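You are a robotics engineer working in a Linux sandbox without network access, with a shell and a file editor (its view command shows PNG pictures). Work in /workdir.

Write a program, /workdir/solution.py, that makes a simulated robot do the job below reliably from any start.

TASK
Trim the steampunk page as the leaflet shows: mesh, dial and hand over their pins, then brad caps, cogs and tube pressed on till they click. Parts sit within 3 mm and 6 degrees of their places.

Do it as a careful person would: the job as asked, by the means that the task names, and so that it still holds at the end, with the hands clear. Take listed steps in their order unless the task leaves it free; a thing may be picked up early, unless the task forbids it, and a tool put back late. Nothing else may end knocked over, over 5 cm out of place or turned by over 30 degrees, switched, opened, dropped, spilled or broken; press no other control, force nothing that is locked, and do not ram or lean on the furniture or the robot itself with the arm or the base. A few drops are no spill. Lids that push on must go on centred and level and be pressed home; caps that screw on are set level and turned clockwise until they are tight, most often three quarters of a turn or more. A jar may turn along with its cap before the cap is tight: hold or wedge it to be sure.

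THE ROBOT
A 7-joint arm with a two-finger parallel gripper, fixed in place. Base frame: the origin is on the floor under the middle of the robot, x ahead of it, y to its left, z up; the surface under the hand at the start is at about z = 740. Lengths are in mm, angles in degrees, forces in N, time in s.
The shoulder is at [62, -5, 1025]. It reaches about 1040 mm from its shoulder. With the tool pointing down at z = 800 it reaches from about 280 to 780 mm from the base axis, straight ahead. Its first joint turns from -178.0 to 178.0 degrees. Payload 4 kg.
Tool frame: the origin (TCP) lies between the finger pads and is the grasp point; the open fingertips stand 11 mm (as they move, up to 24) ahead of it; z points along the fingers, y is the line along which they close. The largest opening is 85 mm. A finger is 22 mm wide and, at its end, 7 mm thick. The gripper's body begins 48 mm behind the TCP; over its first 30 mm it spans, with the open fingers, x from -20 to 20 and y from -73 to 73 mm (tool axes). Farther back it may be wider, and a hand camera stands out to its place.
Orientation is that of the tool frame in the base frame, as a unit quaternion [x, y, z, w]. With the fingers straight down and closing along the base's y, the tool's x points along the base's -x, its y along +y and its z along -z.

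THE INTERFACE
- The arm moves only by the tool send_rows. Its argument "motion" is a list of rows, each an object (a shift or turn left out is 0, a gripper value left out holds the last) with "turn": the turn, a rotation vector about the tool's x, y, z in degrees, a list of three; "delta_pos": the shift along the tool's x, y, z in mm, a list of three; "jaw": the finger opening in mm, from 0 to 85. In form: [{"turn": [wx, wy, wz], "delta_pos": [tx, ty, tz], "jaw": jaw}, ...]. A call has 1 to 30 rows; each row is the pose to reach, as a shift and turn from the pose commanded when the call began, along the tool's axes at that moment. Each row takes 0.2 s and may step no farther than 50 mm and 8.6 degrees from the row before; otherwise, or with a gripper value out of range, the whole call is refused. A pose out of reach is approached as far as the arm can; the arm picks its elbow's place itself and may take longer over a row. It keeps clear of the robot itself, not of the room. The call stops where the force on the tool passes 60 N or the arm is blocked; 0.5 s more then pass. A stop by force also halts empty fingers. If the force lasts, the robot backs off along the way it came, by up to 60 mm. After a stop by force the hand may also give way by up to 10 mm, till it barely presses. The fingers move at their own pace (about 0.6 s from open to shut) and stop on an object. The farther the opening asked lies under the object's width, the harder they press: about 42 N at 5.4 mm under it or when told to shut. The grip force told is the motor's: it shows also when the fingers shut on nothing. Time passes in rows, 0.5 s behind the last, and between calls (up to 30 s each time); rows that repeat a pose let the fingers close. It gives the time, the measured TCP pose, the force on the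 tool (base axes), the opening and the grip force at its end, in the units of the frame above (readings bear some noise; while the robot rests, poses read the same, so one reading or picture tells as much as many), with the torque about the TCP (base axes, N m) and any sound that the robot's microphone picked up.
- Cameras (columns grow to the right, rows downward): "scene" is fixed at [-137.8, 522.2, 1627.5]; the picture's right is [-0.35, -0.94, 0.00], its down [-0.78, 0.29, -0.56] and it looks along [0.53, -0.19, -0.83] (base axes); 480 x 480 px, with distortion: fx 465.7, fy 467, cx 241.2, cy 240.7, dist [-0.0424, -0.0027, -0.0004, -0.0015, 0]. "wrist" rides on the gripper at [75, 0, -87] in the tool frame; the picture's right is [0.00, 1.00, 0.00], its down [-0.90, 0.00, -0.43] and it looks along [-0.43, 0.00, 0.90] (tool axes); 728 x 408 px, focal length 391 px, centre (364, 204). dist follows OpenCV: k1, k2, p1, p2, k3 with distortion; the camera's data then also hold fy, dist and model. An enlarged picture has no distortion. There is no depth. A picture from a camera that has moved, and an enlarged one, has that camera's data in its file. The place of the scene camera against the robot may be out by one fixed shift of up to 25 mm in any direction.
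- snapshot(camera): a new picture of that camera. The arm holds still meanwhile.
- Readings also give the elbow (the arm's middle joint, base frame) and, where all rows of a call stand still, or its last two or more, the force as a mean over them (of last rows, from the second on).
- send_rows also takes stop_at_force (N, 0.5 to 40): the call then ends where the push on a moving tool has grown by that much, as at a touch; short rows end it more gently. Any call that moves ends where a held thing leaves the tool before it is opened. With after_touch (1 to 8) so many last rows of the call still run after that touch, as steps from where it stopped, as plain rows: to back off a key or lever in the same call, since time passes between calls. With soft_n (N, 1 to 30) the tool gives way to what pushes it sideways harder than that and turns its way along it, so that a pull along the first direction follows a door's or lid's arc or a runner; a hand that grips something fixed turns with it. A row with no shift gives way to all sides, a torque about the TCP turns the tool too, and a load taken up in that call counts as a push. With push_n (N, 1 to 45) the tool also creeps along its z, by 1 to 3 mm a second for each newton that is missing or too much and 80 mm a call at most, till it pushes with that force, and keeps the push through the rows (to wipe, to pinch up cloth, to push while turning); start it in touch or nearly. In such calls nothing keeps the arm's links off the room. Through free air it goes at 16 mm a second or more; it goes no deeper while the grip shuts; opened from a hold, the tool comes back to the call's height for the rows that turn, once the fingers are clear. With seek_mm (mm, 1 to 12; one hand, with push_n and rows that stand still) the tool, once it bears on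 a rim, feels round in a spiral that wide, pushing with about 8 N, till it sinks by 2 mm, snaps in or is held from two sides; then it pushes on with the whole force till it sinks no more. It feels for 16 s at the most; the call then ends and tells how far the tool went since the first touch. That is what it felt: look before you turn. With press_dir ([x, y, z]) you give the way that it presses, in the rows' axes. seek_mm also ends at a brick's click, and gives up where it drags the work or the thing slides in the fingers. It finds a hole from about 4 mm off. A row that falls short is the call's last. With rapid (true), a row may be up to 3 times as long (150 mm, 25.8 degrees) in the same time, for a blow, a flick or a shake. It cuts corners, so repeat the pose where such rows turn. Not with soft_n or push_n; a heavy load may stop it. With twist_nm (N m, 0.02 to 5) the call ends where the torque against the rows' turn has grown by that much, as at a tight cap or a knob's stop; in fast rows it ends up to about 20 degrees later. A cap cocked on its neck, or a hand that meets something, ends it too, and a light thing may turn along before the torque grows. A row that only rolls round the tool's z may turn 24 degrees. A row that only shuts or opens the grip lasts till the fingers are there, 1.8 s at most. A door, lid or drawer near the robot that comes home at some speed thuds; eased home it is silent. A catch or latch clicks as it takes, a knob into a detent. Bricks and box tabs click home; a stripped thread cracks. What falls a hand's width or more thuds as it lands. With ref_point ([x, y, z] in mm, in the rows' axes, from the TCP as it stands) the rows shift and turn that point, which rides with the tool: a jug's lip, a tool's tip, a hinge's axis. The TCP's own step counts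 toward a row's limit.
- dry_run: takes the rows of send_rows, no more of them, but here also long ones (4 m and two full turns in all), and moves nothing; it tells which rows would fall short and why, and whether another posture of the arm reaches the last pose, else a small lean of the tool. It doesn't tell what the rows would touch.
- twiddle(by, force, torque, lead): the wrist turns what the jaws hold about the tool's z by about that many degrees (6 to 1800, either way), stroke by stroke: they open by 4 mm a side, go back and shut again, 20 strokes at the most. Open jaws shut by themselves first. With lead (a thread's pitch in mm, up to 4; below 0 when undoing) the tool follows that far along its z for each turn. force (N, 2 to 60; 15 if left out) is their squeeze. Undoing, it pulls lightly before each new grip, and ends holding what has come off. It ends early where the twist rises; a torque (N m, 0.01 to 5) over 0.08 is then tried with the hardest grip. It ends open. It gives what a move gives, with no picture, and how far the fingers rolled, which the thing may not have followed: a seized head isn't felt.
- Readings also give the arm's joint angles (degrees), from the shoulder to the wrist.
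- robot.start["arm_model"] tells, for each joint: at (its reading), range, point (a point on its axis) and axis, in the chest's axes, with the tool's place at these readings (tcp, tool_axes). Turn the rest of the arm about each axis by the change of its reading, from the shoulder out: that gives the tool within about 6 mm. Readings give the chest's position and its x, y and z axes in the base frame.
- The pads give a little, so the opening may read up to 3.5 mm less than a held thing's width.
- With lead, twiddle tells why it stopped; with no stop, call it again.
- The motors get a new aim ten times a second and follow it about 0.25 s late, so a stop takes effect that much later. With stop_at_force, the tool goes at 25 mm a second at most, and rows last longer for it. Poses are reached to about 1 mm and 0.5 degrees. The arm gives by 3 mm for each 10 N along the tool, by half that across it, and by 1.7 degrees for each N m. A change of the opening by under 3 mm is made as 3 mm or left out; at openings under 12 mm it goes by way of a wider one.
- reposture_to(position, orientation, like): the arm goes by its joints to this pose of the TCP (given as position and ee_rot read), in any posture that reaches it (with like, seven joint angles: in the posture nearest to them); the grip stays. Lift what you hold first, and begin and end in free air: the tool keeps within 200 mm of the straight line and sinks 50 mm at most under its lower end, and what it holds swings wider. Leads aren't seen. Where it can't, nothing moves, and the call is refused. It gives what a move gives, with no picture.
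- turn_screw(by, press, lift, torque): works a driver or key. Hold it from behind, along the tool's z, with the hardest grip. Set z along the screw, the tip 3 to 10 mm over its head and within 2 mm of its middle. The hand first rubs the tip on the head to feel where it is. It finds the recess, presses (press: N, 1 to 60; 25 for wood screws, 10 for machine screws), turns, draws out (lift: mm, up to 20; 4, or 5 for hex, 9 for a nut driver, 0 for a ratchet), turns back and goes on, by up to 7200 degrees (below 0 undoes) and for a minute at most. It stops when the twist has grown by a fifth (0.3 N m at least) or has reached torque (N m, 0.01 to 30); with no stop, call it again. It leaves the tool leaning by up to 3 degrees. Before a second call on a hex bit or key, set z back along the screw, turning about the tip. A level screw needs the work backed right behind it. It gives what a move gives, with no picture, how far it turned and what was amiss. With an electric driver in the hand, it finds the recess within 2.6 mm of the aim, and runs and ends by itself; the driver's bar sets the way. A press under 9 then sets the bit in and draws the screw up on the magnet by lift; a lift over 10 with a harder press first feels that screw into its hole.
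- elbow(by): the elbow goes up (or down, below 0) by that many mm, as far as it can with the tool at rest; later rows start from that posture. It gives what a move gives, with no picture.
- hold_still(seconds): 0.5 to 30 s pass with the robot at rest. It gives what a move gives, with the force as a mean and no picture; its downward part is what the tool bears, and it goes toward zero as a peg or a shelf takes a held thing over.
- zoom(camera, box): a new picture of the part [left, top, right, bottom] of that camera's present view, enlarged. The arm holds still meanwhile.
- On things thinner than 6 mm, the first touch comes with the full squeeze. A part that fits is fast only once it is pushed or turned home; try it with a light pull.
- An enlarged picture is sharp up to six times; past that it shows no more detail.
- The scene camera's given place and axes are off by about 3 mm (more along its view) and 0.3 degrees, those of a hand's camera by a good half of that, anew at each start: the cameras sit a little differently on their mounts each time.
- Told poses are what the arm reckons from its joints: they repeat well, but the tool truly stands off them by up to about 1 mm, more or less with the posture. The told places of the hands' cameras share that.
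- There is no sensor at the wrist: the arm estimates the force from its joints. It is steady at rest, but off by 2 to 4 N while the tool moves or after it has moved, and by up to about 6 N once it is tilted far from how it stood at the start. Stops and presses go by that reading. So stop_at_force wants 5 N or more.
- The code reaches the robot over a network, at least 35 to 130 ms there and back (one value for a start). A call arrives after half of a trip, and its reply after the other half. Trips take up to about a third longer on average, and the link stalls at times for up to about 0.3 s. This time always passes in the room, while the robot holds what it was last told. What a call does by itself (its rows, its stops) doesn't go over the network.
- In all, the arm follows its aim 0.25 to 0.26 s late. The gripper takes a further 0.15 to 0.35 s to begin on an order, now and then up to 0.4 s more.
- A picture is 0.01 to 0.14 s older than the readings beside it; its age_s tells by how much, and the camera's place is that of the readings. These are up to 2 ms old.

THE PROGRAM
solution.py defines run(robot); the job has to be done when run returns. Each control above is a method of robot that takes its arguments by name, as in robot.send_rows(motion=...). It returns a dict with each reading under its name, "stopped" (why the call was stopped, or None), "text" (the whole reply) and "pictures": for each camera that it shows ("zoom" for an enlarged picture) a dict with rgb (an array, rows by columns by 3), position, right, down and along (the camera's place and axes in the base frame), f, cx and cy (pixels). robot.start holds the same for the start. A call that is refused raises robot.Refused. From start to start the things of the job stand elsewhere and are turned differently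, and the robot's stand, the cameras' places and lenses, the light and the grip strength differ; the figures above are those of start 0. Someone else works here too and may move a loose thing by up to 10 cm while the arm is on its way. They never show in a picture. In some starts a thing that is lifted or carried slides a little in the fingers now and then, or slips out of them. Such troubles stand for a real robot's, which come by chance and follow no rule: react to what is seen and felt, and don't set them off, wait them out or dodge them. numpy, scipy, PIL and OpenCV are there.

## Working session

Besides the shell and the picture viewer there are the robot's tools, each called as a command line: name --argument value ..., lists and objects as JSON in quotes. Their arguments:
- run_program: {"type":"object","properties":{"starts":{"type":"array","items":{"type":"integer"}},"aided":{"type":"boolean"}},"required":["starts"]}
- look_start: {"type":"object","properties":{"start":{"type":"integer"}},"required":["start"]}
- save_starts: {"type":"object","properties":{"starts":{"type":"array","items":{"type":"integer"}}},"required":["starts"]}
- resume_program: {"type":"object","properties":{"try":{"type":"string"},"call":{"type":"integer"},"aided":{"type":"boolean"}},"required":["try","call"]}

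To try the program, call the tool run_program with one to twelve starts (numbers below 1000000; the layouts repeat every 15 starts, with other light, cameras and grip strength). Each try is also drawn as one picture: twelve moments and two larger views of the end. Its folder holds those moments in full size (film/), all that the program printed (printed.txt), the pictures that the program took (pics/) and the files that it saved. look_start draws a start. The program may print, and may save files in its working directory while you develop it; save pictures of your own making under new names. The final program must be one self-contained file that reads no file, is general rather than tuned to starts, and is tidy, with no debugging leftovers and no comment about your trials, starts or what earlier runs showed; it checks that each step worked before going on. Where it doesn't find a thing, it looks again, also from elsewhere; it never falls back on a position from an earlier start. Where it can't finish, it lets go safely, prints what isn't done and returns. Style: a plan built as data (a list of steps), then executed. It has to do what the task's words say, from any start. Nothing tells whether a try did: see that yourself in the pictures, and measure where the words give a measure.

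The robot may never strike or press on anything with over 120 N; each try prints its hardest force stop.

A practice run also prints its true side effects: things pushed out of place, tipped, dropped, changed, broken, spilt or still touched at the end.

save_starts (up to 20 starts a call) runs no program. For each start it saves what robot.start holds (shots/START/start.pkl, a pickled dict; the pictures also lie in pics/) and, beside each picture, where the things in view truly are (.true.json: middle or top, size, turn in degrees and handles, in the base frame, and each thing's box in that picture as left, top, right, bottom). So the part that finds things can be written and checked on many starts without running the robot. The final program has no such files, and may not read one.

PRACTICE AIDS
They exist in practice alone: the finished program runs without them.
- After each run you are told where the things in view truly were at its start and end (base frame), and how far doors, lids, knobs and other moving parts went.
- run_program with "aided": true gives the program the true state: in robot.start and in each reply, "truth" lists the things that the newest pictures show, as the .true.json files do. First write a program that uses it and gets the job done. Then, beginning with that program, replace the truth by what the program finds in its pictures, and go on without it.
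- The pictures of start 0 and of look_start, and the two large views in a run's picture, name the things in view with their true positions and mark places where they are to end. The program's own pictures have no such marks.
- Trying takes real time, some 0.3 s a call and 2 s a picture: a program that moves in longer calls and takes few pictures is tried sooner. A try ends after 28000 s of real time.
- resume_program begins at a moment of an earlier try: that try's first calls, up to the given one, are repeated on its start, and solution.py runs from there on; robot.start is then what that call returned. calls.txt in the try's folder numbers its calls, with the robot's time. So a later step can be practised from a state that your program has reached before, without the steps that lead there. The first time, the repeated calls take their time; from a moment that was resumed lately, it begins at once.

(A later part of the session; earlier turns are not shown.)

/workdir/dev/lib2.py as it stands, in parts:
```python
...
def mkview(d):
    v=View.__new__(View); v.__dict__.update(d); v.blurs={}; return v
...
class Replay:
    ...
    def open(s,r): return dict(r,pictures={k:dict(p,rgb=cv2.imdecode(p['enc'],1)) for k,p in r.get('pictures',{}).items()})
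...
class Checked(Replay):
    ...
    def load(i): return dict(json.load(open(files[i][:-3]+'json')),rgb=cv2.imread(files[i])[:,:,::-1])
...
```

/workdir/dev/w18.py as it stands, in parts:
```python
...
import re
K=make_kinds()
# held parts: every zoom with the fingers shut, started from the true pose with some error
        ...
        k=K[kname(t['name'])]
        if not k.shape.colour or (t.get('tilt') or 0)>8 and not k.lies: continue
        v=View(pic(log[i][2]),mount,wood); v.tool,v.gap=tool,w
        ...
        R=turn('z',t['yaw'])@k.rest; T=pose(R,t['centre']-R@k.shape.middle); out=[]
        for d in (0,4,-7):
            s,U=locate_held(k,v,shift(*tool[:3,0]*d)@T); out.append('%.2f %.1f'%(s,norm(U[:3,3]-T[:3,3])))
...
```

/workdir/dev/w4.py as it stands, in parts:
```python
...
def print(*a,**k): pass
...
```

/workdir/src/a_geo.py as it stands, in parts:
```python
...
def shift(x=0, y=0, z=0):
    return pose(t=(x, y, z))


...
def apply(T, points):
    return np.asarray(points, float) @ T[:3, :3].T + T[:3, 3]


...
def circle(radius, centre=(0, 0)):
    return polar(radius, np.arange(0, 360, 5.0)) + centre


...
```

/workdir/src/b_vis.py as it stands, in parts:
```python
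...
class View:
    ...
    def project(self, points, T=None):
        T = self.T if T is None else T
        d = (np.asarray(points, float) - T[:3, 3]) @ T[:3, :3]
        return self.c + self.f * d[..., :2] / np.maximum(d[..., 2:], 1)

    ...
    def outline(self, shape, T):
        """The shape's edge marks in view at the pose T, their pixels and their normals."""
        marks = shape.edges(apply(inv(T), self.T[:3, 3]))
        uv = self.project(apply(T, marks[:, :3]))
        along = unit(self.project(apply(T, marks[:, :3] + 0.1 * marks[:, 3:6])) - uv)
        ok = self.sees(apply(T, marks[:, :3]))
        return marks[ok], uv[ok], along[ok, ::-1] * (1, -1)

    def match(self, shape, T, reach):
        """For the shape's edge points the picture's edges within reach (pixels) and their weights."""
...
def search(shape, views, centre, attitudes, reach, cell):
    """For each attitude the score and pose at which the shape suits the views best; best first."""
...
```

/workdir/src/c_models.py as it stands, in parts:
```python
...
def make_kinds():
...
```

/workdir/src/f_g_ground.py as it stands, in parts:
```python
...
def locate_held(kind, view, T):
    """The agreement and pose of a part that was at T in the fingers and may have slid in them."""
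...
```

```bash
cd /workdir; python - <<'E'
s=open('dev/w18.py').read()
s=s.replace("K=make_kinds()","K=make_kinds(); H=[]")
s=s[:s.index("        for d in (0,4,-7):")]+"        H.append((name,i,k.name,dict(v.__dict__),T,tool))\npickle.dump(H,open('/workdir/dev/held.pkl','wb')); print(len(H))\n"
s=s.replace("if not k.shape.colour or (t.get('tilt') or 0)>8 and not k.lies: continue","if (t.get('tilt') or 0)>8 and not k.lies: continue")
open('dev/w19.py','w').write(s)
E
OMP_NUM_THREADS=1 python dev/w19.py src 058_start170 058_start5 058_start2 058_start11 058_start13 058_start9 055_start125 055_start144 055_start148; cat > dev/w20.py <<'E'
exec(open('/workdir/dev/lib2.py').read())
K=make_kinds(); H=[h for h in pickle.load(open('/workdir/dev/held.pkl','rb')) if h[2]=='cap']; out=[]
for name,i,kn,d,T,tool in H[:8]:
    v=mkview(d); k=K[kn]; T=locate_held(k,v,T)[1]
    P=shift(*tool[:3,0]*4)@T; s,U=locate_held(k,v,P)
    c=v.project(apply(T,k.shape.middle)); rgb=v.rgb.copy(); rgb[v.blocked>0]=rgb[v.blocked>0]//2+np.uint8([0,0,100])
    im=cv2.resize(cv2.getRectSubPix(rgb,(300,300),tuple(map(float,c))),None,fx=1.6,fy=1.6,interpolation=cv2.INTER_CUBIC)
    for X,col in ((T,(0,255,0)),(U,(255,0,0))):
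        for p in v.outline(k.shape,X)[1]: cv2.circle(im,tuple(((p-c+150)*1.6).astype(int).tolist()),1,col,-1)
    out.append(im)
    f=search(k.shape,[v],apply(P,k.shape.middle),[T[:3,:3]],14,.7)[0]; print(name,i,'%.2f'%s,'right attitude: %.2f'%f[0],norm(v.project(f[1][:3,3])-v.project(T[:3,3])).round(),(inv(tool)@T)[:3,3].round(1))
cv2.imwrite('/tmp/w20.png',np.vstack([np.hstack(out[i:i+4]) for i in range(0,8,4)])[:,:,::-1])
E
OMP_NUM_THREADS=1 python dev/w20.py
```

```text
84
058_start170 395 0.88 right attitude: 0.30 2.0 [-1.5  0.2 26.8]
058_start170 462 0.40 right attitude: 0.18 2.0 [-7.2  0.3 25.4]
058_start170 524 0.29 right attitude: 0.05 135.0 [-0.3  0.3 28.5]
058_start5 310 0.59 right attitude: 0.14 21.0 [-0.6  0.1 26.1]
058_start5 379 0.39 right attitude: 0.14 21.0 [ 0.1 -0.2 25.6]
058_start5 439 0.41 right attitude: 0.10 57.0 [-7.7 -0.1 25.1]
058_start2 245 0.42 right attitude: 0.17 21.0 [-4.2 -0.4 27.2]
058_start2 311 0.50 right attitude: -0.01 122.0 [-0.5  0.4 25.4]
```

View /tmp/w20.png

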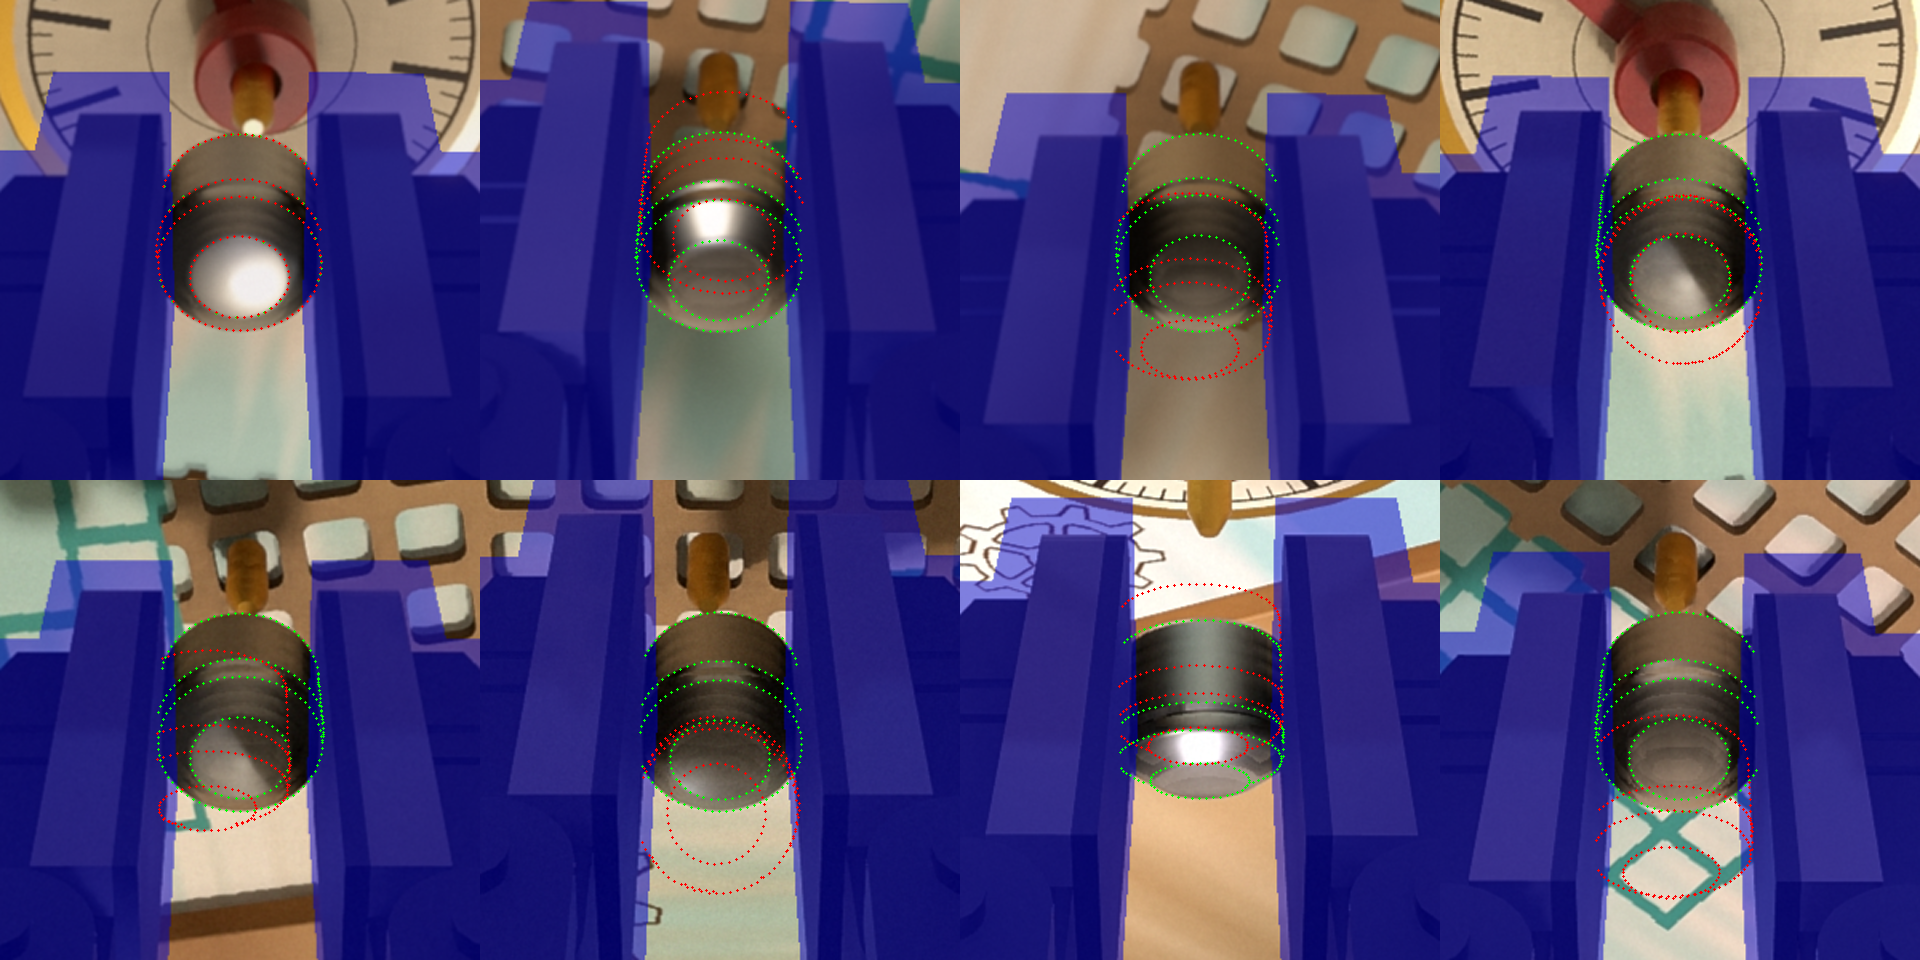

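```bash
cd /workdir; python - <<'E'
import glob,re,numpy as np
n=0
for p in sorted(glob.glob('runs/0[2345]*/log.txt')):
    cur=None
    for l in open(p):
        if l.startswith('== '): cur=' '.join(l.split()[1:3])
        m=re.match(r'\s+gauge ([\d.]+) \[(.*?)\] \[(.*?)\]',l)
        if m:
            n+=1; d=np.array(m.group(2).split(),float); a=np.array(m.group(3).split(),float)
            if np.linalg.norm(d)>1.6 or np.linalg.norm(a)>4 or float(m.group(1))<.45: print(p[5:-8],cur,m.group(1),d,a)
print(n)
E
```

```text
020_start40 attach middle 0.77 [-1.7  0.   2. ] [ 1.5 -1.1  0.2]
020_start44 attach small 0.64 [-1.3 -0.1  0.7] [ 3.4  5.1 -0.7]
020_start54 attach small 0.60 [-1.3 -0.2 -1.2] [  7.4 -11.3  -0.5]
020_start54 attach small 0.73 [-0.2  0.2  1.3] [-4.4  6.  -0.1]
021_start50 attach hand 0.91 [-2.4 -0.2  2.5] [-0.1  0.6 -7.1]
021_start50 attach hand 0.93 [-1.1 -0.1  0.8] [-0.4  6.3 -0.5]
021_start56 attach hand 0.90 [-0.7 -0.1  1.1] [ 0.1  2.5 -7.9]
026_start57 attach hand 0.84 [-1.9 -0.5  2.6] [-1.3  2.  -2. ]
037_start52 None 0.85 [-9.5 -0.7  0.4] [ 0.4  0.2 -0.3]
037_start52 None 0.85 [-9.  -0.3 -0.2] [0. 0. 0.]
037_start52 None 0.83 [9.  0.3 0.1] [-0.   0.   0.1]
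039_start102 attach hand 0.80 [-2.1 -0.1  2.9] [-0.5 -0.6  0.4]
048_start46 attach mesh 0.88 [-8.8 -0.5 -3. ] [ 0.1  0.4 -0.7]
048_start46 attach mesh 0.90 [ 1.4  0.1 -3.7] [4.8 0.3 0. ]
048_start46 attach mesh 0.88 [-7.9 -0.1 -4.5] [ 0.6 -0.1 -0. ]
048_start46 attach mesh 0.89 [18.3  0.2  3.4] [6.7 0.5 0.1]
048_start46 attach cap 0.53 [ 8.6 -3.5 -3. ] [ 8.6 -1.4 -0.1]
048_start50 attach hand 0.81 [-2.8  0.1  3.7] [ 5.4 -0.8 -6.9]
048_start54 attach hand 0.88 [-2.6 -0.1  2. ] [ 0.1  1.8 -6.2]
048_start54 attach cap 0.48 [-8.6  0.3 -0.1] [-17.   -0.1   0. ]
048_start54 attach cap 0.74 [ 1.5  1.2 -1.1] [ 1.3  0.8 -0. ]
048_start54 attach small 0.69 [-1.3 -0.6  0.6] [ 5.4  3.4 -0.3]
048_start57 attach mesh 0.83 [ 8.3 -0.  -3.3] [-0.2 -0.1 -0.5]
048_start57 attach mesh 0.86 [ 8.4  0.2 -3.4] [ 0.2 -0.1  0. ]
050_start125 None 0.77 [-2.5 -0.   3.7] [ 3.5 -0.9 -7. ]
051_start1 None 0.72 [-1.4  0.6  0.6] [5.2 0.4 6.8]
051_start125 None 0.79 [-2.1 -0.6  2.6] [-0.5  0.6 -7. ]
051_start125 None 0.80 [-0.9 -0.1  1.1] [-0.8  0.2 -6.9]
051_start125 None 0.68 [ 1.1 -1.  -1.1] [ 6.   1.4 -6.9]
051_start35 None 0.82 [-2.4  0.1  2. ] [ 0.2  2.3 15.6]
051_start35 None 0.95 [-1.7 -0.4  0.2] [ 3.4 -1.6 -5.6]
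051_start5 None 0.77 [-2.9 -0.   2.2] [-1.9 -1.5 -7.4]
051_start50 None 0.89 [-2.9 -0.   4. ] [  4.4  -0.1 -13.9]
051_start50 None 0.76 [-4.6 16.4 -4.3] [-19.8   4.8  13.8]
051_start50 None 0.90 [-2.4 -0.   2.8] [  3.8   0.2 -13.9]
051_start50 None 0.73 [ 1.3 -0.  -0.7] [ 6.3  1.7 -6.9]
052_start14 None 0.82 [-2.9 -0.2  3.5] [-0.8  0.2 13.9]
052_start14 None 0.60 [ 2.4 -0.1 -0.9] [  1.7  -0.4 -12.4]
052_start14 None 0.84 [-0.8  0.1  1.1] [ 1.  -1.9 -6.7]
052_start14 None 0.80 [-1.8 -0.3  2.3] [ 0.6 -0.   1.3]
052_start20 None 0.89 [-1.9 -0.   2.4] [ 1.   0.6 -0. ]
052_start20 None 0.94 [ 2.5  0.8 -1.8] [-7.3  1.6  6.9]
052_start20 None 0.72 [ 0.4  0.5 -1.2] [ 2.3 -1.1 -7. ]
052_start20 None 0.79 [-1.2  0.1  0.3] [-0.   1.  -6.9]
052_start20 None 0.51 [-8.5  7.4 -4.4] [27.7 -6.6 -7.7]
052_start35 None 0.82 [-1.7 -0.3  1.5] [ 1.4 -0.5 -0. ]
052_start35 None 0.90 [-2.  -0.2  2.9] [  2.7   0.3 -14.1]
052_start35 None 0.89 [-2.4 -0.1 -0. ] [-8.9 -0.1  6. ]
052_start5 None 0.84 [-2.5 -0.3  2.6] [  2.3  -1.3 -14.2]
052_start5 None 0.89 [-2.3 -0.3  3.5] [  1.9   0.6 -13.9]
052_start5 None 0.88 [ 1.9 -1.3 -1.7] [ 8.7  2.7 -6.9]
052_start50 None 0.85 [-3.1 -0.4  2.6] [-0.3  0.6 -7.1]
052_start50 None 0.88 [-2.3 -0.1  2.9] [-2.4 -0.6  7. ]
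052_start9 None 0.72 [ 2.9  0.9 -0.7] [5.9 0.6 6.9]
054_start144 attach tube 0.77 [-0.2 -0.7 -1. ] [ -0.4  -0.5 -29.4]
055_start125 attach hand 0.80 [-1.4 -0.5  1.9] [ 2.1  0.3 -0. ]
055_start125 attach hand 0.91 [-1.3 -0.1  1.5] [-0.5  2.   7.1]
055_start144 attach hand 0.83 [-3.   0.1  1.2] [-0.3 -0.6 14.6]
055_start144 attach middle 0.54 [-2.8 -0.3  0.4] [2.4 9.3 1.7]
055_start148 attach hand 0.87 [0.3 0.3 0.4] [ 6.5  1.  13.9]
055_start148 attach small 0.65 [-1.4 -0.2  1. ] [ 6.5  2.6 -0.8]
057_start14 None 0.83 [-0.4  0.2  0.1] [-10.1  -0.    0. ]
057_start14 None 0.53 [-0.5 -1.7  1.4] [17.  -0.7 -0.1]
057_start170 None 0.71 [-1.2 -0.9  1.4] [ 1.1  0.2 -0. ]
058_start11 attach hand 0.84 [ 0.2 -0.8  0.7] [ 3.7 -0.5 -1.7]
058_start11 attach small 0.60 [-1.7  0.2  0.7] [7.4 4.  1.1]
058_start170 attach mesh 0.77 [ 8.   0.1 -3.8] [0.3 0.2 0.2]
058_start170 attach hand 0.79 [-1.4 -0.4  1.3] [-0.5  0.4  0. ]
058_start170 attach hand 0.75 [ 5.2  1.  -3.5] [-15.2   4.5  13.7]
058_start170 attach hand 0.79 [-2.   0.3  2.7] [-0.1 -1.7  0.4]
058_start5 attach hand 0.84 [-2.6 -0.3  2.9] [  2.3   0.2 -13.9]
418
```

```bash
cd /workdir; ls; wc -l src/*; cat build.py
```

```text
__pycache__
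build.py
dev
final_v1.py
final_v2.py
final_v3.py
final_v4.py
final_v5.py
pics
runs
shots
solution.py
src
src_bak_013
src_bak_015
src_bak_020
src_bak_031
src_bak_044
src_bak_047
src_bak_050
src_bak_056
start0
  135 src/a_geo.py
  314 src/b_vis.py
  202 src/c_models.py
   75 src/d_kin.py
  126 src/e_arm.py
  252 src/f_g_ground.py
  122 src/f_h_grip.py
  256 src/g_job.py
  368 src/h_fit.py
 1850 total
import glob,sys,re
src=''.join(open(f).read() for f in sorted(glob.glob('/workdir/src/*.py')))
if sys.argv[1:]==['final']:
    src=''.join(l for l in src.splitlines(True) if '#DEV' not in l).rstrip()+'\n'
else:
    src+=open('/workdir/dev/hooks.py').read()
    for f in sys.argv[1:]: src+='\n\n'+open(f'/workdir/dev/{f}.py').read()
open('/workdir/solution.py','w').write(src)
compile(src,'solution.py','exec')
```

```bash
cd /workdir; cat src/g_job.py
```

```text
# ---------------------------------------------------------------- looking about

class Bench:
    """What is known of the table, and the ways to move over it and look at it."""

    def __init__(self, robot):
        self.robot, self.arm = robot, Arm(robot)
        self.kin, self.kinds, self.artwork = self.arm.kin, make_kinds(), page_shape()
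        self.page, self.leaflet = None, [(-330, 165), (330, 165)]
        self.things, self.held, self.load = [], None, np.zeros((0, 3))
        self.glances, self.duds, self.unreached = [], [], []

    def ground(self, without=None):
        return Ground(self.page, self.leaflet, [t for t in self.things if t is not without and t is not self.held])

    def above(self, T):
        """The pose straight over T at which the fingers and their load pass over everything."""
        points = np.vstack([hand_points(min(self.arm.width, 20), self.arm.width), self.load])
        return shift(z=max(0, self.page[2, 3] + CRUISE - apply(T, points)[:, 2].min())) @ T

    def rise(self):
        raised = self.above(self.arm.aim)
        if self.arm.misses(raised, 4):
            self.arm.line(raised, 15)

    def route(self, goal, q, width):
        """Poses through free air to the goal; the tool turns the way that leads to the joints q."""
        arm, ground, points = self.arm, self.ground(), np.vstack([hand_points(width), self.load])
        start, end = arm.aim[:3, 3], goal[:3, 3]

        def attitude(s):
            return self.kin.forward(arm.q + s * (q - arm.q))[0][:3, :3]

        turns = Rot.from_matrix([attitude(s) for s in np.linspace(0, 1, 13)])
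        sweep = np.degrees((turns[:-1].inv() * turns[1:]).magnitude()).max() * 12
        room = min(10, ground.clearance(np.array([arm.T, goal]), points, 5).min() - 1)
        for detour in (0, 20, 40, 80, 140):
            bulge = detour * unit(apply(self.page, (0, -60, 200)) - (start + end) / 2)
            n = math.ceil(max(1, sweep / 6.5, (norm(end - start) + 3.2 * detour) / 42))
            path = [pose(attitude(s), start + s * (end - start) + bulge * math.sin(math.pi * s)) for s in np.arange(1, n) / n]
            if ground.clearance(np.array(path + [goal]), points, 5).min() > room:
                break
        return path + [goal] * 2

    def travel(self, goal, jaw=None):
        """Takes the hand through free air to the goal."""
        arm, q = self.arm, self.kin.posture(goal)
        if q is None:
            raise Trouble('out of reach')
        self.rise()
        self.mind_load()
        for _ in range(6):
            stopped = arm.follow(self.route(goal, q, max(arm.width, jaw or 0)), jaw)
            if stopped or arm.misses(goal, 2): print('      travel', offset(goal, arm.T).round(1), np.degrees(arm.q - q).round(), stopped)  #DEV
            self.mind_load()
            if "near the robot's body" not in str(stopped):
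                break
            arm.make_room()
        if not stopped and arm.misses(goal, 3):
            arm.line(shift(z=70) @ arm.aim)
            arm.reposture(shift(z=70) @ goal, q)
            arm.line(goal, 20)
            print('      reposture', offset(goal, arm.T).round(1), np.degrees(arm.q - q).round())  #DEV
        elif abs(arm.q[2]) > math.radians(35):
            print('      elbow', np.degrees(arm.q).round(), arm.reply['elbow'], end=' ')  #DEV
            arm.note(self.robot.elbow(by=150), goal)
            print(offset(goal, arm.T).round(1), np.degrees(arm.q).round(), arm.reply['elbow'])  #DEV
        if arm.cramped():
            arm.make_room()
        self.mind_load()
        if arm.misses(goal, 3):
            raise Trouble('the hand did not get there')

    def mind_load(self):
        if self.held and not self.arm.gripping():
            self.things.remove(self.held)
            self.held, self.load = None, np.zeros((0, 3))
            raise Trouble('it slipped out of the fingers')

    def stances(self, point, distance, sides=(0,), yaws=None, tilt=0):
        """Tool poses of one orientation from which the hand camera sees the point, one for each
        of the angles off to its side."""
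        ground, points = self.ground(), hand_points(85)
        outward, now, best = bearing(point), bearing(-self.arm.T[:3, 0]), None
        for lean in (0, 15, -15, 30):
            for yaw in outward + np.arange(60, 301, 30) if yaws is None else yaws:
                R = turn('z', outward) @ turn('y', -lean) @ down(yaw - outward, tilt)
                rays = [R @ self.arm.camera[:3, :3] @ unit(np.array([math.tan(math.radians(s)), -0.2, 1])) for s in sides]
                poses = [pose(R, point - distance * ray - R @ self.arm.camera[:3, 3]) for ray in rays]
                postures = [self.kin.posture(T) for T in poses]
                if ground.clearance(np.array(poses), points, 8).min() > 8 and all(q is not None for q in postures):
                    cost = max(map(self.kin.strain, postures)) + abs(lean) / 15 + abs((yaw - now + 180) % 360 - 180) / 120
                    cost += 3 * sum(norm(offset(T, U)) < 25 for T in poses for U in self.unreached)
                    if best is None or cost < best[0]:
                        best = cost, poses
            if best is not None and best[0] < 1 + abs(lean) / 15:
                break
        if best is None:
            raise Trouble('no place to look from')
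        return sorted(best[1], key=lambda T: norm(T[:3, 3] - self.arm.T[:3, 3]))

    def look(self, point, distance, field=None, **how):
        views = []
        for T in self.stances(point, distance, **how):
            self.unreached.append(T)
            self.travel(T, 85)
            self.unreached.pop()
            views.append(self.arm.snap(point, field))
        return views

    def find_page(self):
        """Looks from high up where the scene camera suggests, then all round."""
        guesses = [T[:2, 3] for T in spot_page(View(self.robot.snapshot(camera='scene')['pictures']['scene']))]
        for at in guesses[:1] + [polar(r, a) for r in (540, 440) for a in (45, 20, 70, -5, -30, -55, 95, -80)]:
            goal = pose(down(bearing(at)), (*(unit(at) * np.clip(norm(at) - 130, 330, 560)), TABLE_TOP + 340))
            q = self.kin.posture(goal)
            if q is not None:
                with contextlib.suppress(Trouble):
                    self.arm.reposture(goal, q)
                    score, T = locate_page(self.artwork, self.arm.snap())
                    if score > 0.35:
                        self.page = T
                        return self.calibrate()
        raise Trouble('the page was not found')

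    def calibrate(self):
        """Finds the page's exact pose and how the hand camera sits on its mount."""
        views, back = [], bearing(self.page[:3, 3]) + 180
        for yaw, tilt, distance in ((-110, -25, 200), (-70, 25, 190), (0, -5, 220), (70, 25, 190), (110, -25, 200)):
            views += self.look(self.page[:3, 3], distance, yaws=[back + yaw, back + 0.7 * yaw], tilt=tilt)
        found, attitudes = [], [self.page[:3, :3] @ turn('z', a) for a in (-1, 0, 1)]
        for v in views:
            _, T = search(self.artwork, [v], self.page[:3, 3], attitudes, 20, 1.0)[0]
            T = fit(self.artwork, [v], T, 4, spread=(8, 8, 5, .5, .5, 2))
            if agreement(self.artwork, [v], T) > 0.55:
                points, target, normal, weight = v.match(self.artwork, T, 2)
                found.append((v, *(a[weight > 0.3] for a in (points, target, normal))))

        def misses(x):
            """x holds the mount's correction, the page's, and how far the arm strayed for each view."""
            tilt = Rot.from_matrix((self.page @ nudge(x[6:12]))[:3, :3]).as_euler('xyz', degrees=True)[:2]
            out = [x[:6] / (2, 2, 3, .2, .2, .2), tilt / 0.05, x[12:] / 0.15]
            for (v, points, target, normal), stray in zip(found, x[12:].reshape(-1, 3)):
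                uv = v.project(apply(self.page @ nudge(x[6:12]), points) + stray, v.told @ nudge(x[:6]))
                out.append(((uv - target) * normal).sum(1))
            return np.concatenate(out)

        x = least_squares(misses, np.zeros(12 + 3 * len(found)), loss='soft_l1').x
        if len(found) < 4 or np.abs(x[12:]).max() > 2:
            raise Trouble('the views of the page do not agree')
        self.arm.mount, self.page = nudge(x[:6]), self.page @ nudge(x[6:12])
        print('calibrated', x[:6].round(2), self.page[:3, 3].round(2), Rot.from_matrix(self.page[:3, :3]).as_euler('xyz', degrees=True).round(2), np.abs(x[12:]).max().round(2), [len(f[1]) for f in found])  #DEV

    def glance(self):
        """The page from straight above, always seen from the same place."""
        views = self.look(self.page[:3, 3], 350, 215, yaws=[bearing(self.page[:3, 0])], tilt=-20)
        return Survey(views, self.page, (-190, -210), (190, 210))

    def survey(self, wide=False):
        """Looks over the board, the table round it and the page, and lists the loose parts anew."""
        yaw, views = bearing(self.page[:3, 0]), []
        stations = [(x, 0) for x in range(-340, 341, 170)]
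        if wide:
            stations = [(-340, 150), (-500, 150), (-500, -30)] + stations + [(500, -30), (500, 150), (340, 150)]
        for at in stations[::-1 if apply(inv(self.page), self.arm.T[:3, 3])[0] > 0 else 1]:
            with contextlib.suppress(Trouble):
                views += self.look(apply(self.page, (*at, 0)), 390, 255, yaws=[yaw, yaw + 180], tilt=-10)
        if not self.glances:
            bare = apply(self.page, [(x, y, BOARD) for x in np.r_[-300:-110:10, 120:310:10] for y in range(-140, 141, 10)])
            colours = [v.sample(v.project(bare))[v.shows(v.project(bare))] for v in views]
            self.arm.wood[:] = np.median(np.vstack(colours), 0)
        table, page = Survey(views, self.page, (-600, -207), (600, 330)), self.glance()
        self.glances = self.glances or [page]
        page.compare(self.glances[0 if wide else -1])
        self.leaflet = table.leaflet()
        table.blank(box(191, 255))
        self.things = [t for t in self.things if t.placed]
        for thing in self.things if wide else []:
            page.explain(thing)
        ground, hunches = self.ground(), []
        for kind in self.kinds.values():
            found = table.seek(kind, ground) + page.seek(kind, ground, 0.4) if self.lacks(kind) else []
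            found = [(score - 0.3 * sum(d.kind is kind and norm(d.middle - thing.middle) < 11 for d in self.duds), thing)
                     for score, thing in found]
            for score, thing in sorted(found, key=lambda f: -f[0]):
                if score < 0.3:
                    hunches.append((score - 0.15 * self.on_page(thing), thing))  # its print is easily mistaken
                elif self.admit(thing, [t for t in self.things if t.kind is kind]):
                    table.explain(thing)
                    page.explain(thing)
                    print('  seen', kind.name, '%.2f' % score, apply(inv(self.page), thing.middle).round())  #DEV
        for score, thing in sorted(hunches, key=lambda f: -f[0]):
            if self.admit(thing, [t for t in self.things if not t.placed or t.kind is thing.kind]): print('  hunch', thing.kind.name, '%.2f' % score, apply(inv(self.page), thing.middle).round())  #DEV
            self.admit(thing, [t for t in self.things if not t.placed or t.kind is thing.kind])

    def lacks(self, kind):
        return sum(t.kind is kind for t in self.things) < kind.count

    def admit(self, thing, rivals):
        """Lists the thing if one of its kind is lacking and none of the rivals lies there."""
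        radius = max(22, thing.kind.shape.radius)
        free = all(norm(thing.middle - t.middle) > 0.5 * max(radius, t.kind.shape.radius) for t in rivals)
        if free and self.lacks(thing.kind):
            self.things.append(thing)
        return thing in self.things

    def close_ups(self, point, field):
        """Yields two close views of the point from different sides, then two more from another quarter."""
        yield self.look(point, 180, field, sides=(-24, 24))
        now = bearing(-self.arm.T[:3, 0])
        with contextlib.suppress(Trouble):
            yield self.look(point, 180, field, sides=(-24, 24), yaws=now + np.arange(60, 301, 30))

    def inspect(self, thing):
        """Looks closely at a loose part; says whether it is there."""
        kind, centre, ground, best = thing.kind, thing.middle, self.ground(thing), 0
        for views in self.close_ups(centre, kind.field):
            score, T = locate(kind, views, centre, ground)
            print('  close', kind.name, '%.2f' % score, apply(inv(self.page), apply(T, kind.shape.middle)).round(1), 'tilt %.0f' % slant(T[:3, 2]))  #DEV
            if any(t.placed and norm(t.middle - apply(T, kind.shape.middle)) < 6 for t in self.things):
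                continue  # that is a part which has been fitted
            if any(locate(self.kinds[name], views, centre, ground)[0] > max(0.35, score + lead)
                   for name, lead in kind.doubles):
                print('  DOUBLE')  #DEV
                best = 0
                break
            if score > max(best, 0.35):
                best, thing.T = score, T
            if not 0.1 < score < 0.55:
                break
        if not best:
            self.dismiss(thing)
        return best > 0

    def dismiss(self, thing):
        """Strikes the thing off the list; further surveys will prefer other places for it."""
        self.things.remove(thing)
        self.duds.append(thing)

    def find(self, kind):
        """A loose part of this kind, seen from close by; one that lies on the page comes first."""
        for wide in (False, False, False, True, True, True):
            if wide or any(map(self.lacks, self.kinds.values())):
                self.survey(wide)
            loose = [t for t in self.things if t.kind is kind and not t.placed]
            for thing in sorted(loose, key=lambda t: not self.on_page(t))[:1]:
                if self.inspect(thing):
                    return thing
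            for other in [t for t in self.things if not t.placed and kind.name in dict(t.kind.doubles)]:
                self.inspect(other)  # it may be the missing part
        raise Trouble('it was not found')

    def on_page(self, thing):
        return (np.abs(apply(inv(self.page), thing.middle)[:2]) < (108, 140)).all()
```

```bash
cd /workdir; cat src/h_fit.py
```

```text
# ---------------------------------------------------------------- fitting the parts

@dataclass(eq=False)
class Place:
    part: str
    at: tuple  # on the page
    yaw: float
    entry: float  # how far over its place the part clears its pins or clips
    click: bool = True
    play: float = 4  # by how many degrees it may be askew when it has been put on


MESH = Place('mesh', (-50, 35, 0), 0, 10.2, click=False)
HAND = Place('hand', (40, 62, 8), 30, 16, click=False, play=40)
PLAN = [('attach', MESH),
        ('attach', Place('dial', (40, 62, 0), 0, 24, click=False)),
        ('attach', HAND),
        ('point', HAND),
        ('attach', Place('cap', (40, 62, 16), 0, 8)),
        ('attach', MESH),  # only looked at, if it still lies right
        ('attach', Place('cap', (-50, 71, 2.4), 0, 7.8)),
        ('attach', Place('cap', (-50, -1, 2.4), 0, 7.8)),
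        ('attach', Place('large cog', (50, -70, 2), 0, 8.2)),
        ('attach', Place('middle cog', (16.4, -36.4, 2), 0, 8.2)),
        ('attach', Place('small cog', (44.7, -16.6, 2), 0, 8.2)),
        ('attach', Place('tube', (-46, -88, 11.2), 0, 7)),
        ('point', HAND)]  # it turns freely on its pin, so the pressing may have stirred it
SHOVE = 22  # how far a part is pushed at a time


class Fitter(Bench):
    """Takes parts up, puts them on the page and presses them home."""

    def __init__(self, robot):
        super().__init__(robot)
        self.fitted = {}  # the part that has been put on at each place

    def seat(self, place, page=None):
        return (self.page if page is None else page) @ pose(turn('z', place.yaw) @ self.kinds[place.part].rest, place.at)

    def take(self, thing, grip):
        """Picks the thing up; it is looked at once more from just above."""
        arm, kind = self.arm, thing.kind
        thing.tried += (thing.T @ grip.hold,)
        self.travel(self.above(thing.T @ grip.hold @ shift(z=-12)), 85)
        view = arm.snap(thing.middle, kind.field)
        T = fit(kind.shape, [view], thing.T, 1.6, spread=(0.6, 0.6, 0.2, 0.3, 0.3, 1))
        print('   pre %.2f' % agreement(kind.shape, [view], T), offset(thing.T, T).round(1))  #DEV
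        if agreement(kind.shape, [view], T) < 0.3:
            raise Trouble('it has moved')
        thing.T = kind.nearest(T, thing.T)
        at = thing.T @ grip.hold
        arm.jaws(grip.opening)
        if arm.creep([at @ shift(z=-12), at @ shift(z=-5), at]):
            if arm.misses(at, 2.5):
                raise Trouble('the fingers met something')
            arm.line(shift(z=0.3) @ arm.aim)
        arm.jaws(grip.width - kind.squeeze)
        print('   gripped', offset(at, arm.T).round(1), arm.width, arm.reply['grasp_force'], arm.reply['contact_force'])  #DEV
        if not arm.gripping() or abs(arm.width - grip.width + 0.5) > 3:
            raise Trouble('the fingers missed it')
        inside = inv(arm.T) @ thing.T
        inside[1, 3] = inv(grip.hold)[1, 3]
        self.carry(thing, inside)
        arm.line(shift(z=8) @ arm.aim, 3)
        self.rise()
        self.mind_load()
        thing.tried = thing.pushed = ()

    def carry(self, thing, inside):
        """Notes that the thing is in the fingers at that pose of the tool frame."""
        self.held, self.inside, self.load = thing, inside, apply(inside, thing.kind.points)

    def gauge(self):
        """Sees how the held thing sits in the fingers."""
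        arm, kind = self.arm, self.held.kind
        before = arm.T @ self.inside
        score, T = locate_held(kind, arm.snap(apply(before, kind.shape.middle), 0.9 * kind.field), before)
        print('   gauge %.2f' % score, ((inv(arm.T) @ T)[:3, 3] - self.inside[:3, 3]).round(1), offset(before, T)[3:].round(1))  #DEV
        if score < 0.3:
            raise Trouble('it sits badly in the fingers')
        self.carry(self.held, inv(arm.T) @ T)

    def sight_page(self):
        """The page's pose as the hand camera sees it from here."""
        view = self.arm.snap()
        for thing in self.things:
            view.hide(apply(self.arm.T @ self.inside if thing is self.held else thing.T, thing.kind.points))
        return fit(self.artwork, [view], self.page, 2.5, spread=(1.5, 1.5, 0.3, 0.02, 0.02, 0.2))

    def let_go(self):
        """Opens the fingers a little and draws them away."""
        arm = self.arm
        arm.jaws(arm.width + 7)
        if self.held:
            self.held.T = arm.T @ self.inside
        self.held, self.load = None, np.zeros((0, 3))
        arm.line(arm.aim @ shift(z=-12), 5)
        self.rise()

    def put_on(self, place, grip):
        """Lowers the held part over its pins or into its clips and lets it go."""
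        arm, kind = self.arm, self.held.kind
        hover = shift(z=place.entry + 12) @ grip.seat @ inv(self.inside)
        self.travel(self.above(hover))
        for _ in range(4):
            arm.creep([hover, hover])
            self.mind_load()
            self.gauge()
            home = kind.nearest(self.seat(place, self.sight_page()), arm.T @ self.inside) @ inv(self.inside)
            hover = shift(z=place.entry + 8) @ home
            short = np.clip(0.5 - self.ground().clearance(home, hand_points(arm.width), -1), -0.3, 4.5)
            arm.line(hover, 5)
            self.mind_load()
            arm.creep([shift(z=place.entry + 2) @ home, shift(z=short) @ home])
            self.mind_load()
            left = arm.T[2, 3] - home[2, 3]
            print('   down', (arm.T[:3, 3] - home[:3, 3]).round(1), arm.reply['contact_force'])  #DEV
            if left < max(3.5, place.entry - 5, short + 1.5):
                return self.let_go()
            arm.line(hover, 5)
        raise Trouble('it did not go onto its place')

    def spare_seats(self, thing):
        """Ways to set the thing down on a bare spot of the board, each with its cost."""
        kind, ground = thing.kind, self.ground(thing)
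        disc = np.vstack([at_height(circle(r), 0) for r in np.arange(2, kind.shape.radius + 28, 4)])
        spots = [self.page @ shift(x, y, BOARD) for x in range(-280, 281, 10) for y in range(-110, 111, 10) if abs(x) > 130]
        spots = np.array([T for T in spots if 420 < norm(T[:2, 3]) < 680])
        rough = np.abs(ground.clearance(spots, disc)) + np.abs(ground.clearance(spots @ shift(x=0.1), disc, 2))
        spot = spots[np.argmin(200 * rough + norm(spots[:, :3, 3] - thing.middle, axis=1)), :3, 3]
        ways = list(kind.releases(thing.T[:3, :3]))
        if norm(spot - thing.middle) > 25:
            ways.append((thing.T[:3, :3], 3.5))
        seats = []
        for (R, cost), yaw in itertools.product(ways, range(0, 360, 90)):
            R = turn('z', yaw + bearing(spot)) @ R
            foot = np.r_[(R @ kind.shape.middle)[:2], (kind.points @ R[2]).min()]
            seats.append((pose(R, spot - foot), cost, 2.0))
        return seats

    def put_aside(self, seat):
        """Sets the held part down on the board."""
        arm = self.arm
        self.travel(self.above(seat @ inv(self.inside)))
        with contextlib.suppress(Trouble):
            self.gauge()
        rest = shift(z=self.page[2, 3] + BOARD - apply(arm.aim, self.load)[:, 2].min()) @ arm.aim
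        arm.creep([shift(z=8) @ rest, rest])
        self.mind_load()
        self.let_go()

    def make_safe(self):
        """After a mishap: leaves the fingers empty and in free air."""
        with contextlib.suppress(Trouble):
            if self.held:
                self.held.T = self.arm.T @ self.inside
                seats = self.spare_seats(self.held)
                self.put_aside(max((s[0] for s in seats), key=lambda T: np.trace(T[:3, :3].T @ self.held.T[:3, :3])))
        if self.arm.gripping() or self.held:
            self.let_go()
        self.rise()

    def shoves(self, thing):
        """Yields ways to push the thing towards more room with the fingertips: cost, opening, tool poses."""
        kind, points, full, ground = thing.kind, hand_points(0), self.ground(), self.ground(thing)
        body, outward = apply(thing.T, kind.points), bearing(thing.middle)
        for angle in range(0, 360, 15):
            way, across = np.r_[polar(1, angle), 0], np.r_[polar(1, angle + 90), 0]
            moved = shift(*SHOVE * way) @ thing.T
            brink = (inv(self.page) @ moved)[1, 3] < BRINK and self.page[:3, 1] @ way < 0
            if brink or ground.clearance(moved, kind.points, -1) < -2:
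                continue
            crowding = sum(np.clip(-ground.clearance(moved, kind.points, margin), 0, 10) for margin in (4, 8, 12, 16))
            for side, lean, yaw in itertools.product((0, -0.3, 0.3), range(0, 41, 5), (0, 180)):
                R = turn('z', outward) @ turn('y', -lean) @ down(yaw)
                at = pose(R, thing.middle + side * np.ptp(body @ across) * across - fingertip(0) * R[:, 2])
                at = shift(z=body[:, 2].min() + 1.5 - apply(at, points)[:, 2].min()) @ at
                path = np.array([shift(*s * way) @ at for s in range(-70, 30, 2)])
                free = np.flatnonzero(full.clearance(path[:36], points, 2) > 0.5)
                path = path[free.max(initial=0):][:SHOVE // 2 + 3]
                if len(free) and ground.clearance(path, points).min() > 0.5 and self.kin.within(path).all():
                    yield crowding / 10 + abs(norm(moved[:2, 3]) - 550) / 15 + lean / 30 + abs(side), 0, path

    def shove(self, thing):
        """Pushes a part that cannot be gripped where it lies."""
        arm = self.arm
        rounds = [slides(thing.T, self.ground(thing), twice) for twice in (False, True)]
        for options in rounds if thing.kind.thin else [self.shoves(thing)]:
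            for _, jaw, path in sorted(options, key=lambda option: option[0]):
                start, end = path[0], path[-1]
                if any(norm(start[:3, 3] - place) < 5 for place in thing.pushed):
                    continue
                joints = [self.kin.posture(T) for T in (self.above(start), start, end)]
                if all(q is not None for q in joints) and np.abs(joints[2] - joints[1]).max() < 2.5:
                    print('   shove', round(_, 2), jaw, slant(-start[:3, 2]).round(), apply(inv(self.page), [apply(T, (0, 0, 24)) for T in (start, end)]).round(1).tolist(), offset(start, end)[5].round())  #DEV
                    self.travel(self.above(start), jaw)
                    thing.pushed += (start[:3, 3],)
                    if not arm.creep([shift(z=8) @ start, start]):
                        arm.follow([*path, end], stop_at_force=9)
                        thing.T = arm.T @ inv(path[1]) @ thing.T
                    print('   shoved', offset(end, arm.T).round(1), arm.reply['contact_force'])  #DEV
                    arm.line(shift(*path[-2][:3, 3] - end[:3, 3]) @ arm.aim)
                    return self.rise()
        self.dismiss(thing)
        raise Trouble('there is no way to take it')

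    def fetch(self, place):
        """Gets a part for the place into the fingers; one that lies awkwardly is first moved to
        somewhere better. Returns the part and the grip, which is None if it lies on its place."""
        kind, seat = self.kinds[place.part], self.seat(place)
        for _ in range(5):
            thing = self.find(kind)
            off = offset(seat, kind.nearest(thing.T, seat))
            if norm(off[:3]) < 1.8 and norm(off[3:]) < 3.5:
                return thing, None
            seats = [(seat @ S, norm(offset(thing.T, seat @ S)[3:]) / 900 * kind.thin, 3.5) for S in kind.same]
            ground = self.ground(thing)
            grip = choose_grip(thing, seats, ground, self.kin, 5)
            spare = None if grip else choose_grip(thing, self.spare_seats(thing), ground, self.kin, 9)
            if spare:
                self.take(thing, spare)
                self.put_aside(spare.seat)
            elif grip := grip or choose_grip(thing, seats, ground, self.kin, 9):
                self.take(thing, grip)
                return thing, grip
            else:
                self.shove(thing)
        raise Trouble('there is no way to take it')

    def upright_tool(self, tip, yaw):
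        """The easier of the two upright tool poses with the fingertips there, closing across yaw."""
        poses = [pose(down(yaw + half), np.add(tip, (0, 0, fingertip(0)))) for half in (0, 180)]
        costs = [np.inf if q is None else self.kin.strain(q) for q in map(self.kin.posture, poses)]
        return poses[np.argmin([cost + norm(offset(self.arm.T, T)[3:]) / 180 for cost, T in zip(costs, poses)])]

    def press(self, place):
        """Presses on the part with the shut fingertips, harder and harder, until it clicks."""
        arm, seat, tip = self.arm, self.seat(place), (0, 0, fingertip(0))
        top = apply(seat, self.kinds[place.part].points)[:, 2].max()
        at = self.upright_tool((*seat[:2, 3], top), bearing(self.page[:3, 0]))
        self.travel(self.above(at), 0)
        arm.creep([shift(z=8) @ at, shift(z=-3) @ at])
        print('   touch', (arm.T[:3, 3] - at[:3, 3]).round(1), arm.reply['contact_force'])  #DEV
        touched, across = apply(arm.T, tip), np.zeros(3)
        for force in (10, 17, 24, 31, 38, 45, 45, 51):
            if arm.clicks > 0:
                break
            arm.push(force, across)
            across = (0.6 * (touched - apply(arm.T, tip)) + 0.1 * np.array(arm.reply['contact_force'])) * (1, 1, 0)
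            print('   push', force, (apply(arm.T, tip) - touched).round(1), arm.reply['contact_force'])  #DEV
        arm.push(2)
        print('   eased', (apply(arm.T, tip) - touched).round(1), arm.reply['contact_force'])  #DEV
        arm.line(shift(z=10) @ arm.aim, 4)
        self.rise()

    def covering(self, place):
        """The parts that have been put on top of the one at the place."""
        return [thing for other, thing in self.fitted.items()
                if other.at[2] > place.at[2] + 1 and math.dist(other.at[:2], place.at[:2]) < 40]

    def check(self, place, mm, degrees):
        """By how many degrees the part is askew; infinity if it is not on its place within mm.
        If it seems out by more than these limits, it is looked at from more sides."""
        thing, seat, views = self.fitted[place], self.seat(place), []
        kind = thing.kind
        for more in self.close_ups(apply(seat, kind.shape.middle), max(100, kind.field)):
            views += more
            page = fit(self.artwork, views, self.page, 1.6, spread=(1, 1, 0.3, 0.02, 0.02, 0.1))
            for other, view in itertools.product(self.covering(place), more):
                view.hide(apply(other.T, other.kind.points))
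            seat = self.seat(place, page)
            score, thing.T = locate_seated(kind, views, seat)
            off, turned = thing.T[:3, 3] - seat[:3, 3], offset(seat, thing.T)[3:]
            print('   check %.2f' % score, off.round(1), turned.round(1), offset(self.page, page)[:3].round(1), np.round(sorted(merit(kind.shape, views, thing.T @ S) for S in kind.twins)[-2:], 2))  #DEV
            there = score > 0.4 and max(norm(off[:2]), abs(off[2]) - 0.7) < mm and norm(turned[:2]) < 9
            askew = turned[2] if there else np.inf
            if abs(askew) < degrees:
                break
        return askew

    def attach(self, place):
        """Does what is still to be done to fit a part at the place, and checks it."""
        if place not in self.fitted:
            thing, grip = self.fetch(place)
            self.arm.clicks = 0
            if grip:
                self.put_on(place, grip)
            self.fitted[place], thing.placed, thing.clicked = thing, True, self.arm.clicks > 0
        thing = self.fitted[place]
        if not thing.clicked and abs(self.check(place, 2.2, place.play)) > place.play:
            thing.placed = False
            del self.fitted[place]
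            raise Trouble('it does not sit right')
        if place.click and not thing.clicked:
            self.arm.clicks = 0
            self.press(place)
            thing.clicked = self.arm.clicks > 0
            if not thing.clicked:
                raise Trouble('it did not click home')
        self.duds = []
        if not any(self.on_page(t) for t in self.things if not t.placed):
            self.glances[1:] = [self.glance()]

    def point(self, place):
        """Turns the watch hand to its angle: the fingers close round its arrowhead, just short of
        gripping it, so this also works under its cap."""
        arm, seat, lead = self.arm, self.seat(place), 0
        for play in (3, 3, 3.5, 3.5, 4, 4.5):
            askew = self.check(place, 3, play) if place in self.fitted else np.inf
            if abs(askew) < play:
                return
            if askew == np.inf:
                if not self.covering(place):
                    self.attach(place)
                continue
            lead -= 1.5 * np.sign(askew)  # makes up for the slack between the fingers
            yaw = bearing(seat[:3, 0]) + askew - np.clip(askew, -25, 25) + lead
            at = self.upright_tool((*(self.fitted[place].T[:2, 3] + polar(20, yaw)), seat[2, 3] + 0.3), yaw)
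            self.travel(self.above(at), 34)
            arm.creep([shift(z=8) @ at, at, at])
            print('   pointing', lead, offset(at, arm.T).round(1), arm.reply['contact_force'])  #DEV
            if not arm.misses(at, 2):
                arm.jaws(7.8)
                print('   shut', arm.width, arm.reply['grasp_force'], offset(at, arm.T).round(1), arm.reply['contact_force'])  #DEV
                if arm.gripping():
                    arm.jaws(14)
            arm.line(shift(z=10) @ arm.aim, 2)
            self.rise()
        raise Trouble('it does not point right')

    def insist(self, action, place):
        """Does a step of the plan, and after a mishap starts it again from how things then lie."""
        for tries_left in reversed(range(7)):
            try:
                return getattr(self, action)(place)
            except (Trouble, self.robot.Refused) as trouble:
                print('TROUBLE', trouble)  #DEV
                self.make_safe()
                if not tries_left:
                    raise Trouble(f'{place.part}: {trouble}') from trouble

    def wind_up(self):
        """Checks all that was fitted and takes the hand away. Returns the places that are done."""
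        done = []
        with contextlib.suppress(Trouble, self.robot.Refused):
            if self.page is not None:
                self.make_safe()
                for place, thing in self.fitted.items():
                    if thing.clicked == place.click and abs(self.check(place, 3, 6)) < 6:
                        done.append(place)
                self.glance()
        return done


def run(robot):
    fitter = Fitter(robot)
    try:
        fitter.find_page()
        for action, place in PLAN:
            print('==', action, place.part, fitter.arm.reply['t'], round(time.process_time()))  #DEV
            fitter.insist(action, place)
    except (Trouble, robot.Refused) as trouble:
        print('Stopped:', trouble)
    print('== final', fitter.arm.reply['t'], round(time.process_time()))  #DEV
    done = fitter.wind_up()
    left = [place.part for place in dict.fromkeys(place for _, place in PLAN) if place not in done]
    print('Not done: ' + ', '.join(left) if left else 'The page is trimmed.')
```

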